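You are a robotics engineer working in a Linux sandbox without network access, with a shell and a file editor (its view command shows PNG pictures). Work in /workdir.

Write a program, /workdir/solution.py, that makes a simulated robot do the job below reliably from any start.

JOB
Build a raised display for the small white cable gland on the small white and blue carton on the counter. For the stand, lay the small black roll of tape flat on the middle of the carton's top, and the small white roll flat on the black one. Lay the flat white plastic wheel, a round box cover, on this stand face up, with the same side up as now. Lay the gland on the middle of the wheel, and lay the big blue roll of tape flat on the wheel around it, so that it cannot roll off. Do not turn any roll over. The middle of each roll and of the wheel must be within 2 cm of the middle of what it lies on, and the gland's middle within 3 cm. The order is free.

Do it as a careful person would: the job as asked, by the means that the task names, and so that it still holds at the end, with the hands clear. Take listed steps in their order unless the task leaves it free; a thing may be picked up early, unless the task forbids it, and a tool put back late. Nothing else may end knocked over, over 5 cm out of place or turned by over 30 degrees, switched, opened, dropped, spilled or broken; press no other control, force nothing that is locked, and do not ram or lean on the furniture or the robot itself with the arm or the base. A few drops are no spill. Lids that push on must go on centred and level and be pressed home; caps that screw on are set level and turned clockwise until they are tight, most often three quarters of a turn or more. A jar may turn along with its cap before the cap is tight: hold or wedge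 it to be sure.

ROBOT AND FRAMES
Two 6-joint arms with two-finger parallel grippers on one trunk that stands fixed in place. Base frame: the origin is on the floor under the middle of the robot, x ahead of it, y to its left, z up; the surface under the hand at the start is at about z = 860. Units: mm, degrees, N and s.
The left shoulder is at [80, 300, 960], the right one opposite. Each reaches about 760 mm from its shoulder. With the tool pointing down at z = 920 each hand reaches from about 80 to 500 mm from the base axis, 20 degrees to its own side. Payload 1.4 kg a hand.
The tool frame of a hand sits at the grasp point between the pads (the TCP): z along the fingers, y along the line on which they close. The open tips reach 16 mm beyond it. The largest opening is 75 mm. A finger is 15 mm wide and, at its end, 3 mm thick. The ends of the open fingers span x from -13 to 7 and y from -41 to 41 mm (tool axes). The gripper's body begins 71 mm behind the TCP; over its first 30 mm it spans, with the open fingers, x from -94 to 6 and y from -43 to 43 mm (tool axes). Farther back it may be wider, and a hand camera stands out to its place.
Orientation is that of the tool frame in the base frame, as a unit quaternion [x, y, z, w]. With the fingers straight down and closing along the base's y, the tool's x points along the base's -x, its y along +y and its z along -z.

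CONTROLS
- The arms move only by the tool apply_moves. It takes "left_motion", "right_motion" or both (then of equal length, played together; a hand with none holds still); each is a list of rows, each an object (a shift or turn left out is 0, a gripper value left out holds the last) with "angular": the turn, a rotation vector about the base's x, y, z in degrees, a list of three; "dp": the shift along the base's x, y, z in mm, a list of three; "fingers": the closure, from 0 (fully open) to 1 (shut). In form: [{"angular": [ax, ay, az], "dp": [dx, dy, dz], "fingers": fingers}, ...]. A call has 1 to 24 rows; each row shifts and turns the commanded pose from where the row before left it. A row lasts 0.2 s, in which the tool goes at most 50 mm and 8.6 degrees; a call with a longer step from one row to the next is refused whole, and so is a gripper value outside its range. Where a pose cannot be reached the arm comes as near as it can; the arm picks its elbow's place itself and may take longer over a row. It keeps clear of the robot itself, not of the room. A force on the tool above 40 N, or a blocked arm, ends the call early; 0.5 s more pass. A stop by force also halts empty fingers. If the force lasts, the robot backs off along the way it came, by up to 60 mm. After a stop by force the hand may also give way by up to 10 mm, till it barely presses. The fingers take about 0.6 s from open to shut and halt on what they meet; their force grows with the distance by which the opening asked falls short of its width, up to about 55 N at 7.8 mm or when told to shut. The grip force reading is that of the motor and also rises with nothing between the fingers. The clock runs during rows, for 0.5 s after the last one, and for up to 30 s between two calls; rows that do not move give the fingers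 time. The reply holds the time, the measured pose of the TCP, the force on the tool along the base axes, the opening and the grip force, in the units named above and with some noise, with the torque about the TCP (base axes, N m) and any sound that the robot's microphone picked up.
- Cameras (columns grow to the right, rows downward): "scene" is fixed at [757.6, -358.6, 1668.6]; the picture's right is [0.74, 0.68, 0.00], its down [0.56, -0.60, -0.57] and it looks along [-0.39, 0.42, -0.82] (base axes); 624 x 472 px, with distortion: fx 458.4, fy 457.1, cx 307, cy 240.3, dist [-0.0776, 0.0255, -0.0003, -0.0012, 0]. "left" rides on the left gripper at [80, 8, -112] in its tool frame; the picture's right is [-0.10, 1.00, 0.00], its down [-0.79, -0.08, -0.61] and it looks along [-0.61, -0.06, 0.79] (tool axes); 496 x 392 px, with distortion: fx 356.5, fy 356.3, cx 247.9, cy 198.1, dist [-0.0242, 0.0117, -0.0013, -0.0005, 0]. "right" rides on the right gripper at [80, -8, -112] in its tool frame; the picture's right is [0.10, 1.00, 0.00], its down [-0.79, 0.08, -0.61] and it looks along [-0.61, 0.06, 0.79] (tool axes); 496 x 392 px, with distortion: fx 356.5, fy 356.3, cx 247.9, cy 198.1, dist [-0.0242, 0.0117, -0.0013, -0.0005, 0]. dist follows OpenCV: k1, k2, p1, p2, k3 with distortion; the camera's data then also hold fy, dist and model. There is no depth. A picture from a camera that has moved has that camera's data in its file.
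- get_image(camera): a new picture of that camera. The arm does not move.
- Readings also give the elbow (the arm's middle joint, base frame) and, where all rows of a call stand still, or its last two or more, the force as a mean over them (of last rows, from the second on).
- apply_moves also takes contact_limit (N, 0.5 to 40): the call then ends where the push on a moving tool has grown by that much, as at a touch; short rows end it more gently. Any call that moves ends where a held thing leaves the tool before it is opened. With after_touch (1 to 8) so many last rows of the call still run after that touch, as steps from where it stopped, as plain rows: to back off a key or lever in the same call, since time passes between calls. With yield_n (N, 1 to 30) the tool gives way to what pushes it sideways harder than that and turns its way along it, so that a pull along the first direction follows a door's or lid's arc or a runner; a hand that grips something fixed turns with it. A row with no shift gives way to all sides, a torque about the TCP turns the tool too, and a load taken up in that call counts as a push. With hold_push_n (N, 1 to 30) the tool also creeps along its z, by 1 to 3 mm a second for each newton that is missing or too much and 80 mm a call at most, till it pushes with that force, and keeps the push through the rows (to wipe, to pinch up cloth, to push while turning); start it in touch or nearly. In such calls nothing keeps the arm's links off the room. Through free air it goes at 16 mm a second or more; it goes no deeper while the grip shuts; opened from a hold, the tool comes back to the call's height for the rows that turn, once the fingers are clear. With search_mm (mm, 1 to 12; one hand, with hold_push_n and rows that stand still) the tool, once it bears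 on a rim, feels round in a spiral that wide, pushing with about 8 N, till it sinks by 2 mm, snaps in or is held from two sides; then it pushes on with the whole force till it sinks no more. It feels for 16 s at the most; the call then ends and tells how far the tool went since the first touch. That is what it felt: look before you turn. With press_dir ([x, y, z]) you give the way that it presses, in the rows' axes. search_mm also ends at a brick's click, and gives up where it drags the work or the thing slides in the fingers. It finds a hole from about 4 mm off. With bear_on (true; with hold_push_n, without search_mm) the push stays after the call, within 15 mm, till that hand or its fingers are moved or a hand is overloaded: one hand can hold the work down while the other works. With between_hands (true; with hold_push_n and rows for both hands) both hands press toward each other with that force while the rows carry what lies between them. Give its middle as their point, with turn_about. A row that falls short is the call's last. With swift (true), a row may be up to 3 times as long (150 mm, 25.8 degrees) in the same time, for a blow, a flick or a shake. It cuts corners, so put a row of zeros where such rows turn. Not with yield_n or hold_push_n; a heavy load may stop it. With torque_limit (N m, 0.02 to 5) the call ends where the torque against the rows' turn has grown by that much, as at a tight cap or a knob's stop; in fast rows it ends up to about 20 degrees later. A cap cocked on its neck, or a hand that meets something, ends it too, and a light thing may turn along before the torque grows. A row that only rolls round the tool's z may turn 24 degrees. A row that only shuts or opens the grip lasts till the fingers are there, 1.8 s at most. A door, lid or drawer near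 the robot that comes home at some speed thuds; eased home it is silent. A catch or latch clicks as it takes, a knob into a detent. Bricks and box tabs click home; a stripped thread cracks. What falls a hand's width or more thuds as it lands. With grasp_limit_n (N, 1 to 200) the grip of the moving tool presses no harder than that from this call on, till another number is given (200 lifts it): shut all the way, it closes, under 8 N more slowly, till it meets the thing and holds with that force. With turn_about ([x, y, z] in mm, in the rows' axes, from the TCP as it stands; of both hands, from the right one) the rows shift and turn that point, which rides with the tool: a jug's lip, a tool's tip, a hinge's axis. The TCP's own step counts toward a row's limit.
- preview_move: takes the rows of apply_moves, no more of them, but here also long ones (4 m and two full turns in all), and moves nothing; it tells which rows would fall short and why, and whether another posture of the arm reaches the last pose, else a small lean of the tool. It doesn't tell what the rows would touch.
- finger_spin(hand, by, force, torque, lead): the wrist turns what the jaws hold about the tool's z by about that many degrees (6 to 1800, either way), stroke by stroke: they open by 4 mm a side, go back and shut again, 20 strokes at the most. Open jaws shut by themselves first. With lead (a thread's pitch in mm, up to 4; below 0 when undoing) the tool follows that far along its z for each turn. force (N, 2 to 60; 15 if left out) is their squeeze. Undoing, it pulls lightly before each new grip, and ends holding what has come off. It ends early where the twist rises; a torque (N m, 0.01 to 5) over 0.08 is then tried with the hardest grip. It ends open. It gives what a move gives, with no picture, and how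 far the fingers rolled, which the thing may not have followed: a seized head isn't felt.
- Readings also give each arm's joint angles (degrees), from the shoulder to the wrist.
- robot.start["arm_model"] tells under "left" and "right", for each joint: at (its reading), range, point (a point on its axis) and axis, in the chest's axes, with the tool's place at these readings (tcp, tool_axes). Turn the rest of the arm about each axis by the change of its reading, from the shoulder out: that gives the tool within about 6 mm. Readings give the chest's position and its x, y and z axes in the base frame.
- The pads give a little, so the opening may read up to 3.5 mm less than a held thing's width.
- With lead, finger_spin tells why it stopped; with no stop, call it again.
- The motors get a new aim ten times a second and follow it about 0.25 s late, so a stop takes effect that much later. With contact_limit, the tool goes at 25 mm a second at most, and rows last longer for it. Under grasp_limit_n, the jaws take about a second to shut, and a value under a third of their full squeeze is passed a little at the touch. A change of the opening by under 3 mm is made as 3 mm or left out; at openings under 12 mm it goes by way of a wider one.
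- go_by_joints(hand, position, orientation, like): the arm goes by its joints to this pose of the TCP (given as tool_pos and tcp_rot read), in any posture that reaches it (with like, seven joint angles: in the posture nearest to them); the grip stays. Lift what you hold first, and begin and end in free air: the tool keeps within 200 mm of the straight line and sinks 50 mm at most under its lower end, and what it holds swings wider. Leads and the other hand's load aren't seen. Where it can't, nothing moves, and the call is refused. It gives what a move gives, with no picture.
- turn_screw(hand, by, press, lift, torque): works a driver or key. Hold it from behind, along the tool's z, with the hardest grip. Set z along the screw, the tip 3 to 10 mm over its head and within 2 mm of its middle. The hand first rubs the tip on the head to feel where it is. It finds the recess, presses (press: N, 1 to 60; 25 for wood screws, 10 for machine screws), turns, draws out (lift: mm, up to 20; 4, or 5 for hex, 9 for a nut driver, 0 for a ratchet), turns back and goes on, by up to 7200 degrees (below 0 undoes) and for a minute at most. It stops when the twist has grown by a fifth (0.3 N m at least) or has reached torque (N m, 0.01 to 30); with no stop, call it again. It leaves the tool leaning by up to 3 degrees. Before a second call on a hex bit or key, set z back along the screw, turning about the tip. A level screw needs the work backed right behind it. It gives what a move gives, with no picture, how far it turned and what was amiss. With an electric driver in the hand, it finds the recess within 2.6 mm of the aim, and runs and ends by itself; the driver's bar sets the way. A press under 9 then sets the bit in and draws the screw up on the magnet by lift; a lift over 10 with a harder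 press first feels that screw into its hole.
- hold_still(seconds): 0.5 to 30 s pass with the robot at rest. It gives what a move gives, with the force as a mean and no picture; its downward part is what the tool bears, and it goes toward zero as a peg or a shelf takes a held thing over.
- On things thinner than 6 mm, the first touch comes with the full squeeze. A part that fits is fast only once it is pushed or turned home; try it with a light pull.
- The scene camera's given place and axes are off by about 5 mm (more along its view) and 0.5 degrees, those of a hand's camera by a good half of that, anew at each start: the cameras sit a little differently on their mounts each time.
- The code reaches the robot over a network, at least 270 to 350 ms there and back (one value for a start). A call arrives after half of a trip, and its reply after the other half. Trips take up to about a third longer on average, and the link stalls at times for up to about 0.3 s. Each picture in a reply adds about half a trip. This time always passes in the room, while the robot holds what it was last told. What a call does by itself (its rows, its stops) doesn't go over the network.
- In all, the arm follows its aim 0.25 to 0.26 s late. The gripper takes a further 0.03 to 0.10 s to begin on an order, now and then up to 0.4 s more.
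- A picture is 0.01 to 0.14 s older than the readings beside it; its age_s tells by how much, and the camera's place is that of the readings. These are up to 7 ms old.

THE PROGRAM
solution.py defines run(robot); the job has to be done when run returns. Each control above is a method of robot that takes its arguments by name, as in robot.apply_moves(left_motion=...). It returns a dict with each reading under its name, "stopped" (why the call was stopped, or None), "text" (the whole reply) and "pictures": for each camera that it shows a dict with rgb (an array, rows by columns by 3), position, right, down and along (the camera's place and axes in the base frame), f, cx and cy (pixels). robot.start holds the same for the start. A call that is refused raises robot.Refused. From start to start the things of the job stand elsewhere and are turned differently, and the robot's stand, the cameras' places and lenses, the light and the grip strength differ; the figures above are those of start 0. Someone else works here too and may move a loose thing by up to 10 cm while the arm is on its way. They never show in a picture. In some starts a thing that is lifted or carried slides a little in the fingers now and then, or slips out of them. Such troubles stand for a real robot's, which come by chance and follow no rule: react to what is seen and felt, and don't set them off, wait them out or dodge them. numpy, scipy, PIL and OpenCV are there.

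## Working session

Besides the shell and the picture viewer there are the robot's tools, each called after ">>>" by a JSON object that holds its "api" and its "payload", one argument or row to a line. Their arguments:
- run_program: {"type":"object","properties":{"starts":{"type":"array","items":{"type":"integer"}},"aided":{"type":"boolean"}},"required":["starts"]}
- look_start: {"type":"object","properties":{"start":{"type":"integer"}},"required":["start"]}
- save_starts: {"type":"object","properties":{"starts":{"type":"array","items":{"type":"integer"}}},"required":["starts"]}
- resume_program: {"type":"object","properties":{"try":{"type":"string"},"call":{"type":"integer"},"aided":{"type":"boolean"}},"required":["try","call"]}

Start 0 reads:
time_s: 0.0
left_tool_pos: [395.5, 299.3, 888.7]
left_tcp_rot: [0.005, 1.0, 0.003, -0.002]
left_ft_force: [0.0, 0.3, -0.3]
left_moment: [0.04, 0.0, -0.02]
left_finger_gap: 74.9
left_finger_force: 0.1
left_joint angles: [0.3, 26.4, 0.0, 92.8, 60.9, 90.4, -0.2]
left_elbow: [197.9, 299.1, 1195.8]
right_tool_pos: [398.4, -300.1, 884.9]
right_tcp_rot: [-0.004, 1.0, -0.004, 0.003]
right_ft_force: [-0.3, -0.2, -0.4]
right_moment: [0.01, 0.0, 0.03]
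right_finger_gap: 74.9
right_finger_force: 0.0
right_joint angles: [0.2, 26.7, 0.0, 93.2, 59.7, 90.4, -0.2]
right_elbow: [198.9, -300.2, 1195.9]
chest position: [-0.1, -0.1, 960.3]
chest axes: [[1.0, 0.0, 0.0], [0.0, 1.0, 0.0], [0.0, 0.0, 1.0]]
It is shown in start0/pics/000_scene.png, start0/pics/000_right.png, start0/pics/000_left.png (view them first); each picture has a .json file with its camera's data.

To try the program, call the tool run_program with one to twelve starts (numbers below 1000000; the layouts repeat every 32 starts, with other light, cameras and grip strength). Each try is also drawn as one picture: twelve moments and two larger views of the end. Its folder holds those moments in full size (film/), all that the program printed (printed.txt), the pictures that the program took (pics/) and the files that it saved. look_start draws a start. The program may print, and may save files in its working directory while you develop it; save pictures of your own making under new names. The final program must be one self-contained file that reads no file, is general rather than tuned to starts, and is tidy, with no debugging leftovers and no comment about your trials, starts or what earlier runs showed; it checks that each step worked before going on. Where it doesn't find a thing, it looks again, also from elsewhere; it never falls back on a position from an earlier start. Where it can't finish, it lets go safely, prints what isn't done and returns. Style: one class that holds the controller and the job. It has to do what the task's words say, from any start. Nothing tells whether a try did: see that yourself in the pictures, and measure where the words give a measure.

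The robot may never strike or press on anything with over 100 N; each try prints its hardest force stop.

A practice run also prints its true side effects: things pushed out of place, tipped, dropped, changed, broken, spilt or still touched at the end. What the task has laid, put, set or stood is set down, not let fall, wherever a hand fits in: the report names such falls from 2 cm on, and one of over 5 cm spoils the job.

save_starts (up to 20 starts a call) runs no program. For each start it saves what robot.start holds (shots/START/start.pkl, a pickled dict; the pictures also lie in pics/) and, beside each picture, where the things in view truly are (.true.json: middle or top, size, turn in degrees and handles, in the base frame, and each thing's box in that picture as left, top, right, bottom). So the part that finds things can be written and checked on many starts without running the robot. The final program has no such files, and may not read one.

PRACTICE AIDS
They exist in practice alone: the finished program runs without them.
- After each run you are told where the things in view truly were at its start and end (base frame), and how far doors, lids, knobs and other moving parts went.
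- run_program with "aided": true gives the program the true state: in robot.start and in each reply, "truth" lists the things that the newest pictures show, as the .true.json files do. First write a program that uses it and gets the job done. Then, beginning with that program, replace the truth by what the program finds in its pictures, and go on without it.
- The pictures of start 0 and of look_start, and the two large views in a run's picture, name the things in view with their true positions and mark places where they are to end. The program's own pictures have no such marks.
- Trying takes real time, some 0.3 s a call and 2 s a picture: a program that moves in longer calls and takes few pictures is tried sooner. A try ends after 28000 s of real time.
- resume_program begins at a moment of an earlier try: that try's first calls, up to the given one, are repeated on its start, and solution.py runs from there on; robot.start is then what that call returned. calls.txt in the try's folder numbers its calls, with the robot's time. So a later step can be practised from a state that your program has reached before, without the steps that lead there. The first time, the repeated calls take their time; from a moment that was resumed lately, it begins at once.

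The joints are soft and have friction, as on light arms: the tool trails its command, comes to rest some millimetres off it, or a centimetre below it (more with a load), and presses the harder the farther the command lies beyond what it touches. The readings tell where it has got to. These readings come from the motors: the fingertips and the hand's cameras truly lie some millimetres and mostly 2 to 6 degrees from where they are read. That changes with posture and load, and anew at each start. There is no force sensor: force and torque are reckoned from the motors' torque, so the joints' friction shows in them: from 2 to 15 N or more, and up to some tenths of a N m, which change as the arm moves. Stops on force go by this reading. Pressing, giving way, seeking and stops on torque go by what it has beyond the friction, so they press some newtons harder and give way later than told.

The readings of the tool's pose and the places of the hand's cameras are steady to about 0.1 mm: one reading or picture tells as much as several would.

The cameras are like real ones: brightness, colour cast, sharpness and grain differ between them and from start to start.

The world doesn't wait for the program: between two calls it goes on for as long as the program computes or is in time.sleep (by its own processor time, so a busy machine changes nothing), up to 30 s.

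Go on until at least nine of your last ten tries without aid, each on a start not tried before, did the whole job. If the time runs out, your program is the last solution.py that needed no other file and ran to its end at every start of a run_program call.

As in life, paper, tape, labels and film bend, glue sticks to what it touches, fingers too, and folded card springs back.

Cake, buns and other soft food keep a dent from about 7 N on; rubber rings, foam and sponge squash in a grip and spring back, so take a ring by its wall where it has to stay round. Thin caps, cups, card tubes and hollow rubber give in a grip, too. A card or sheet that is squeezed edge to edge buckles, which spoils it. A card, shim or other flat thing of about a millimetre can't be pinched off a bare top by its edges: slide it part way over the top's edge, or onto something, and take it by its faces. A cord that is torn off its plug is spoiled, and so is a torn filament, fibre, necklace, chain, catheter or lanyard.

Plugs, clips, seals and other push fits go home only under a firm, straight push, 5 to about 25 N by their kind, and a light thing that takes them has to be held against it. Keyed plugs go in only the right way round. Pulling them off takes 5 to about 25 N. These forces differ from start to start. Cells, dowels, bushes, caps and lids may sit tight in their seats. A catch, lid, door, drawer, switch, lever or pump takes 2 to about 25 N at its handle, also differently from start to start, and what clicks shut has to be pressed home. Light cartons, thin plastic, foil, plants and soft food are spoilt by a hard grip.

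```bash
cd /workdir; ls -laR . | head -50; cat start0/pics/*.json; nproc; free -g; python3 -c "import cv2, numpy, scipy; print(cv2.__version__, numpy.__version__, scipy.__version__)"; pip list 2>/dev/null
```

```text
.:
total 16
drwxr-xr-x  4 agent agent 4096 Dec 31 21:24 .
drwxr-xr-x 22 root  root  4096 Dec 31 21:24 ..
drwxr-xr-x  2 agent agent 4096 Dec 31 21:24 pics
drwxr-xr-x  3 agent agent 4096 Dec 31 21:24 start0

./pics:
total 8
drwxr-xr-x 2 agent agent 4096 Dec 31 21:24 .
drwxr-xr-x 4 agent agent 4096 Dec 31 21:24 ..

./start0:
total 12
drwxr-xr-x 3 agent agent 4096 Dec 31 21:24 .
drwxr-xr-x 4 agent agent 4096 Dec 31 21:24 ..
drwxr-xr-x 2 agent agent 4096 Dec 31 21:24 pics

./start0/pics:
total 888
drwxr-xr-x 2 agent agent   4096 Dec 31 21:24 .
drwxr-xr-x 3 agent agent   4096 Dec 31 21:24 ..
-rw-r--r-- 1 agent agent    277 Jan  1  1970 000_left.json
-rw-r--r-- 1 agent agent 224446 Jan  1  1970 000_left.png
-rw-r--r-- 1 agent agent    276 Jan  1  1970 000_right.json
-rw-r--r-- 1 agent agent 240723 Jan  1  1970 000_right.png
-rw-r--r-- 1 agent agent    276 Jan  1  1970 000_scene.json
-rw-r--r-- 1 agent agent 419018 Jan  1  1970 000_scene.png
{"position": [315.4, 307.5, 1001.0], "right": [0.1076, 0.9941, 0.0057], "down": [0.7877, -0.0888, 0.6097], "along": [0.6067, -0.0611, -0.7926], "f": 356.5, "cx": 247.9, "cy": 198.1, "fy": 356.3, "dist": [-0.0242, 0.0117, -0.0013, -0.0005, 0], "model": "radial", "age_s": 0.046}{"position": [316.9, -307.1, 995.7], "right": [-0.1045, 0.9945, -0.0075], "down": [0.7827, 0.0869, 0.6162], "along": [0.6135, 0.0585, -0.7875], "f": 356.5, "cx": 247.9, "cy": 198.1, "fy": 356.3, "dist": [-0.0242, 0.0117, -0.0013, -0.0005, 0], "model": "radial", "age_s": 0.03}{"position": [757.6, -358.6, 1668.6], "right": [0.7365, 0.6764, 0.0], "down": [0.5551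, -0.6045, -0.5714], "along": [-0.3865, 0.4208, -0.8207], "f": 458.4, "cx": 307.0, "cy": 240.3, "fy": 457.1, "dist": [-0.0776, 0.0255, -0.0003, -0.0012, 0], "model": "radial", "age_s": 0.059}2
               total        used        free      shared  buff/cache   available
Mem:               3           0           3           0           0           3
Swap:              0           0           0
4.12.0 2.3.5 1.16.1
```

View /workdir/start0/pics/000_scene.png

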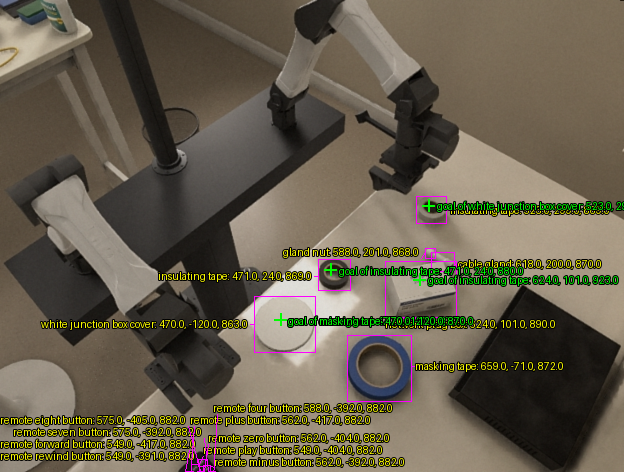

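View /workdir/start0/pics/000_right.png

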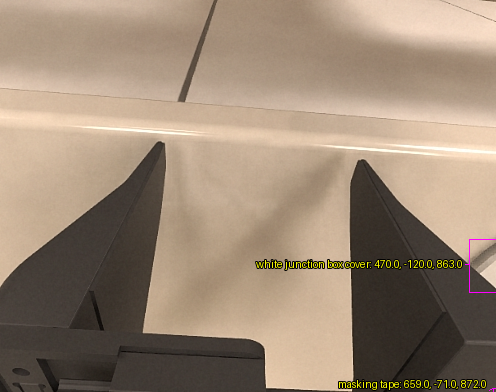

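View /workdir/start0/pics/000_left.png

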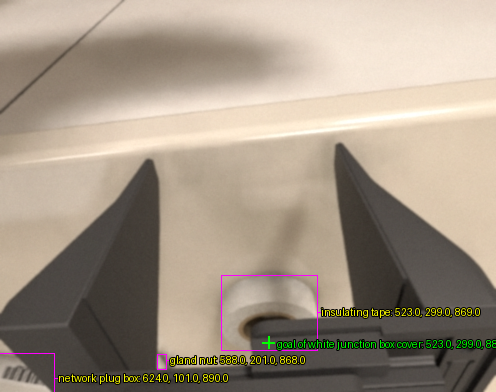

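>>> {"api": "save_starts", "payload": {
  "starts": [0,1,2,3,4,5,6,7,8,9,10,11,12,13,14,15,16,17,18,19]
}}

```text
shots/0: start.pkl, pics/000_scene.true.json, pics/000_right.true.json, pics/000_left.true.json
shots/1: start.pkl, pics/000_scene.true.json, pics/000_right.true.json, pics/000_left.true.json
shots/2: start.pkl, pics/000_scene.true.json, pics/000_right.true.json, pics/000_left.true.json
shots/3: start.pkl, pics/000_scene.true.json, pics/000_right.true.json, pics/000_left.true.json
shots/4: start.pkl, pics/000_scene.true.json, pics/000_right.true.json, pics/000_left.true.json
shots/5: start.pkl, pics/000_scene.true.json, pics/000_right.true.json, pics/000_left.true.json
shots/6: start.pkl, pics/000_scene.true.json, pics/000_right.true.json, pics/000_left.true.json
shots/7: start.pkl, pics/000_scene.true.json, pics/000_right.true.json, pics/000_left.true.json
shots/8: start.pkl, pics/000_scene.true.json, pics/000_right.true.json, pics/000_left.true.json
shots/9: start.pkl, pics/000_scene.true.json, pics/000_right.true.json, pics/000_left.true.json
shots/10: start.pkl, pics/000_scene.true.json, pics/000_right.true.json, pics/000_left.true.json
shots/11: start.pkl, pics/000_scene.true.json, pics/000_right.true.json, pics/000_left.true.json
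shots/12: start.pkl, pics/000_scene.true.json, pics/000_right.true.json, pics/000_left.true.json
shots/13: start.pkl, pics/000_scene.true.json, pics/000_right.true.json, pics/000_left.true.json
shots/14: start.pkl, pics/000_scene.true.json, pics/000_right.true.json, pics/000_left.true.json
shots/15: start.pkl, pics/000_scene.true.json, pics/000_right.true.json, pics/000_left.true.json
shots/16: start.pkl, pics/000_scene.true.json, pics/000_right.true.json, pics/000_left.true.json
shots/17: start.pkl, pics/000_scene.true.json, pics/000_right.true.json, pics/000_left.true.json
shots/18: start.pkl, pics/000_scene.true.json, pics/000_right.true.json, pics/000_left.true.json
shots/19: start.pkl, pics/000_scene.true.json, pics/000_right.true.json, pics/000_left.true.json
```

```bash
cd /workdir; ls -la shots/0 shots/0/pics; cat shots/0/pics/000_scene.true.json; echo; python3 -c "
import pickle, numpy as np
d=pickle.load(open('shots/0/start.pkl','rb'))
def show(d,ind=0):
    for k,v in d.items():
        if isinstance(v,dict): print(' '*ind,k); show(v,ind+2)
        elif isinstance(v,np.ndarray): print(' '*ind,k,v.shape,v.dtype)
        else: print(' '*ind,k,v)
show(d)
"
```

```text
shots/0:
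total 2020
drwxr-xr-x  3 agent agent    4096 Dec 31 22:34 .
drwxr-xr-x 22 agent agent    4096 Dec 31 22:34 ..
drwxr-xr-x  2 agent agent    4096 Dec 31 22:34 pics
-rw-r--r--  1 agent agent 2055150 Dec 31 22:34 start.pkl

shots/0/pics:
total 896
drwxr-xr-x 2 agent agent   4096 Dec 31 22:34 .
drwxr-xr-x 3 agent agent   4096 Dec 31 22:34 ..
-rw-r--r-- 1 agent agent    277 Jan  1  1970 000_left.json
-rw-r--r-- 1 agent agent 228081 Jan  1  1970 000_left.png
-rw-r--r-- 1 agent agent   2811 Jan  1  1970 000_left.true.json
-rw-r--r-- 1 agent agent    276 Jan  1  1970 000_right.json
-rw-r--r-- 1 agent agent 252932 Jan  1  1970 000_right.png
-rw-r--r-- 1 agent agent   2784 Jan  1  1970 000_right.true.json
-rw-r--r-- 1 agent agent    276 Jan  1  1970 000_scene.json
-rw-r--r-- 1 agent agent 397717 Jan  1  1970 000_scene.png
-rw-r--r-- 1 agent agent   3190 Jan  1  1970 000_scene.true.json
{"time_s": 0.0, "things": [{"name": "insulating tape", "centre": [471.0, 24.0, 869.0], "size": [62.0, 62.0, 19.0], "yaw": -74.0, "tilt": 0, "foot_top_z": [860.0, 879.0], "box": [318, 259, 350, 290]}, {"name": "network plug box", "centre": [624.0, 101.0, 890.0], "size": [110.0, 70.0, 60.0], "yaw": 54.0, "tilt": 0, "foot_top_z": [860.0, 920.0], "box": [385, 261, 456, 317]}, {"name": "insulating tape", "centre": [523.0, 299.0, 869.0], "size": [62.0, 62.0, 19.0], "yaw": 131.0, "tilt": 0, "foot_top_z": [860.0, 879.0], "box": [416, 196, 446, 223]}, {"name": "white junction box cover", "centre": [470.0, -120.0, 863.0], "size": [116.0, 116.0, 7.0], "yaw": -90.0, "tilt": 0, "foot_top_z": [860.0, 867.0], "box": [254, 296, 315, 352]}, {"name": "cable gland", "centre": [618.0, 200.0, 870.0], "size": [19.0, 19.0, 44.0], "yaw": -91.0, "tilt": 92, "foot_top_z": [859.0, 880.0], "box": [431, 252, 454, 271]}, {"name":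 "masking tape", "centre": [659.0, -71.0, 872.0], "size": [112.0, 112.0, 25.0], "yaw": 176.0, "tilt": 0, "foot_top_z": [860.0, 885.0], "box": [347, 335, 411, 401]}, {"name": "remote rewind button", "centre": [549.0, -391.0, 882.0], "handles": [[549.0, -391.0, 884.0]], "moves": "slides", "axis": [0.0, 0.0, -1.0], "now": -0.0, "shut_open": [0.0, 1.0], "box": [198, 459, 205, 466]}, {"name": "remote play button", "centre": [549.0, -404.0, 882.0], "handles": [[549.0, -404.0, 884.0]], "moves": "slides", "axis": [0.0, 0.0, -1.0], "now": -0.0, "shut_open": [0.0, 1.0], "box": [191, 464, 199, 473]}, {"name": "remote minus button", "centre": [562.0, -392.0, 882.0], "handles": [[562.0, -392.0, 884.0]], "moves": "slides", "axis": [0.0, 0.0, -1.0], "now": -0.0, "shut_open": [0.0, 1.0], "box": [203, 465, 210, 473]}, {"name": "remote forward button", "centre": [549.0, -417.0, 882.0], "handles": [[549.0, -417.0, 884.0]], "moves": "slides", "axis": [0.0, 0.0, -1.0], "now": -0.0, "shut_open": [0.0, 1.0], "box": [185, 471, 193, 479]}, {"name": "remote zero button", "centre": [562.0, -404.0, 882.0], "handles": [[562.0, -404.0, 884.0]], "moves": "slides", "axis": [0.0, 0.0, -1.0], "now": -0.0, "shut_open": [0.0, 1.0], "box": [197, 471, 204, 479]}, {"name": "remote seven button", "centre": [575.0, -392.0, 882.0], "handles": [[575.0, -392.0, 884.0]], "moves": "slides", "axis": [0.0, 0.0, -1.0], "now": -0.0, "shut_open": [0.0, 1.0], "box": [208, 471, 215, 479]}, {"name": "remote plus button", "centre": [562.0, -417.0, 882.0], "handles": [[562.0, -417.0, 884.0]], "moves": "slides", "axis": [0.0, 0.0, -1.0], "now": -0.0, "shut_open": [0.0, 1.0], "box": [190, 477, 198, 485]}, {"name": "remote eight button", "centre": [575.0, -405.0, 882.0], "handles": [[575.0, -405.0, 884.0]], "moves": "slides", "axis":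 [0.0, 0.0, -1.0], "now": -0.0, "shut_open": [0.0, 1.0], "box": [202, 478, 209, 486]}, {"name": "remote four button", "centre": [588.0, -392.0, 882.0], "handles": [[588.0, -392.0, 884.0]], "moves": "slides", "axis": [0.0, 0.0, -1.0], "now": -0.0, "shut_open": [0.0, 1.0], "box": [213, 478, 221, 486]}, {"name": "gland nut", "centre": [588.0, 201.0, 868.0], "size": [16.0, 16.0, 15.0], "yaw": -91.0, "tilt": 92, "foot_top_z": [860.0, 877.0], "box": [425, 248, 435, 258]}]}
 stopped None
 text time_s: 0.0
left_tool_pos: [395.5, 299.3, 888.7]
left_tcp_rot: [0.005, 1.0, 0.003, -0.002]
left_ft_force: [0.0, 0.3, -0.3]
left_moment: [0.04, 0.0, -0.02]
left_finger_gap: 74.9
left_finger_force: 0.1
left_joint angles: [0.3, 26.4, 0.0, 92.8, 60.9, 90.4, -0.2]
left_elbow: [197.9, 299.1, 1195.8]
right_tool_pos: [398.4, -300.1, 884.9]
right_tcp_rot: [-0.004, 1.0, -0.004, 0.003]
right_ft_force: [-0.3, -0.2, -0.4]
right_moment: [0.01, 0.0, 0.03]
right_finger_gap: 74.9
right_finger_force: 0.0
right_joint angles: [0.2, 26.7, 0.0, 93.2, 59.7, 90.4, -0.2]
right_elbow: [198.9, -300.2, 1195.9]
chest position: [-0.1, -0.1, 960.3]
chest axes: [[1.0, 0.0, 0.0], [0.0, 1.0, 0.0], [0.0, 0.0, 1.0]]
 time_s 0.0
 left_tool_pos [395.5, 299.3, 888.7]
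 left_tcp_rot [0.005, 1.0, 0.003, -0.002]
 left_ft_force [0.0, 0.3, -0.3]
 left_moment [0.04, 0.0, -0.02]
 left_finger_gap 74.9
 left_finger_force 0.1
 left_joint angles [0.3, 26.4, 0.0, 92.8, 60.9, 90.4, -0.2]
 left_elbow [197.9, 299.1, 1195.8]
 right_tool_pos [398.4, -300.1, 884.9]
 right_tcp_rot [-0.004, 1.0, -0.004, 0.003]
 right_ft_force [-0.3, -0.2, -0.4]
 right_moment [0.01, 0.0, 0.03]
 right_finger_gap 74.9
 right_finger_force 0.0
 right_joint angles [0.2, 26.7, 0.0, 93.2, 59.7, 90.4, -0.2]
 right_elbow [198.9, -300.2, 1195.9]
 chest position [-0.1, -0.1, 960.3]
 chest axes [[1.0, 0.0, 0.0], [0.0, 1.0, 0.0], [0.0, 0.0, 1.0]]
 pictures
   scene
     position (3,) float64
     right (3,) float64
     down (3,) float64
     along (3,) float64
     f 458.4
     cx 307.0
     cy 240.3
     fy 457.1
     dist (5,) float64
     model radial
     age_s 0.059
     rgb (472, 624, 3) uint8
   right
     position (3,) float64
     right (3,) float64
     down (3,) float64
     along (3,) float64
     f 356.5
     cx 247.9
     cy 198.1
     fy 356.3
     dist (5,) float64
     model radial
     age_s 0.03
     rgb (392, 496, 3) uint8
   left
     position (3,) float64
     right (3,) float64
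     down (3,) float64
     along (3,) float64
     f 356.5
     cx 247.9
     cy 198.1
     fy 356.3
     dist (5,) float64
     model radial
     age_s 0.046
     rgb (392, 496, 3) uint8
 arm_model
   left
     at [0.31, 26.44, 0.0, 92.83, 60.94, 90.38, -0.24]
     range [[-148.0, 173.0], [-88.0, 118.0], [0.0, 0.0], [2.0, 175.0], [-88.0, 88.0], [2.0, 178.0], [-118.0, 118.0]]
     point [[60.0, 300.0, -40.9], [80.0, 299.9, 0.0], [80.0, 299.9, 0.0], [197.5, 299.2, 236.4], [440.6, 297.9, 168.9], [479.8, 297.7, 94.8], [440.2, 298.2, 59.6]]
     axis [[0.0, 0.0, -1.0], [0.0054, 1.0, 0.0], [0.0, 0.0, 0.0], [0.0054, 1.0, 0.0], [0.0054, 1.0, 0.0], [1.0, -0.0054, -0.0037], [0.0037, -0.0067, 1.0]]
     slides [False, False, False, False, False, False, False]
     tcp [395.7, 299.5, -71.2]
     tool_axes [[-0.9999, 0.0096, 0.0037], [0.0096, 0.9999, 0.0067], [-0.0037, 0.0067, -1.0]]
   right
     at [0.18, 26.71, 0.0, 93.24, 59.75, 90.37, -0.23]
     range [[-148.0, 173.0], [-88.0, 118.0], [0.0, 0.0], [2.0, 175.0], [-88.0, 88.0], [2.0, 178.0], [-118.0, 118.0]]
     point [[60.0, -300.0, -40.9], [80.0, -299.9, 0.0], [80.0, -299.9, 0.0], [198.7, -299.5, 235.8], [440.9, -298.7, 165.5], [480.8, -298.6, 91.7], [441.5, -299.0, 56.2]]
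     axis [[0.0, 0.0, 1.0], [-0.0032, 1.0, 0.0], [0.0, 0.0, 0.0], [-0.0032, 1.0, 0.0], [-0.0032, 1.0, 0.0], [-1.0, -0.0032, -0.0052], [0.0052, -0.0064, -1.0]]
     slides [False, False, False, False, False, False, False]
     tcp [398.2, -300.2, -75.1]
     tool_axes [[-1.0, -0.0073, -0.0051], [-0.0072, 1.0, -0.0065], [0.0052, -0.0064, -1.0]]
```

>>> {"api": "save_starts", "payload": {
  "starts": [20,21,22,23,24,25,26,27,28,29,30,31]
}}

```text
shots/20: start.pkl, pics/000_scene.true.json, pics/000_right.true.json, pics/000_left.true.json
shots/21: start.pkl, pics/000_scene.true.json, pics/000_right.true.json, pics/000_left.true.json
shots/22: start.pkl, pics/000_scene.true.json, pics/000_right.true.json, pics/000_left.true.json
shots/23: start.pkl, pics/000_scene.true.json, pics/000_right.true.json, pics/000_left.true.json
shots/24: start.pkl, pics/000_scene.true.json, pics/000_right.true.json, pics/000_left.true.json
shots/25: start.pkl, pics/000_scene.true.json, pics/000_right.true.json, pics/000_left.true.json
shots/26: start.pkl, pics/000_scene.true.json, pics/000_right.true.json, pics/000_left.true.json
shots/27: start.pkl, pics/000_scene.true.json, pics/000_right.true.json, pics/000_left.true.json
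shots/28: start.pkl, pics/000_scene.true.json, pics/000_right.true.json, pics/000_left.true.json
shots/29: start.pkl, pics/000_scene.true.json, pics/000_right.true.json, pics/000_left.true.json
shots/30: start.pkl, pics/000_scene.true.json, pics/000_right.true.json, pics/000_left.true.json
shots/31: start.pkl, pics/000_scene.true.json, pics/000_right.true.json, pics/000_left.true.json
```

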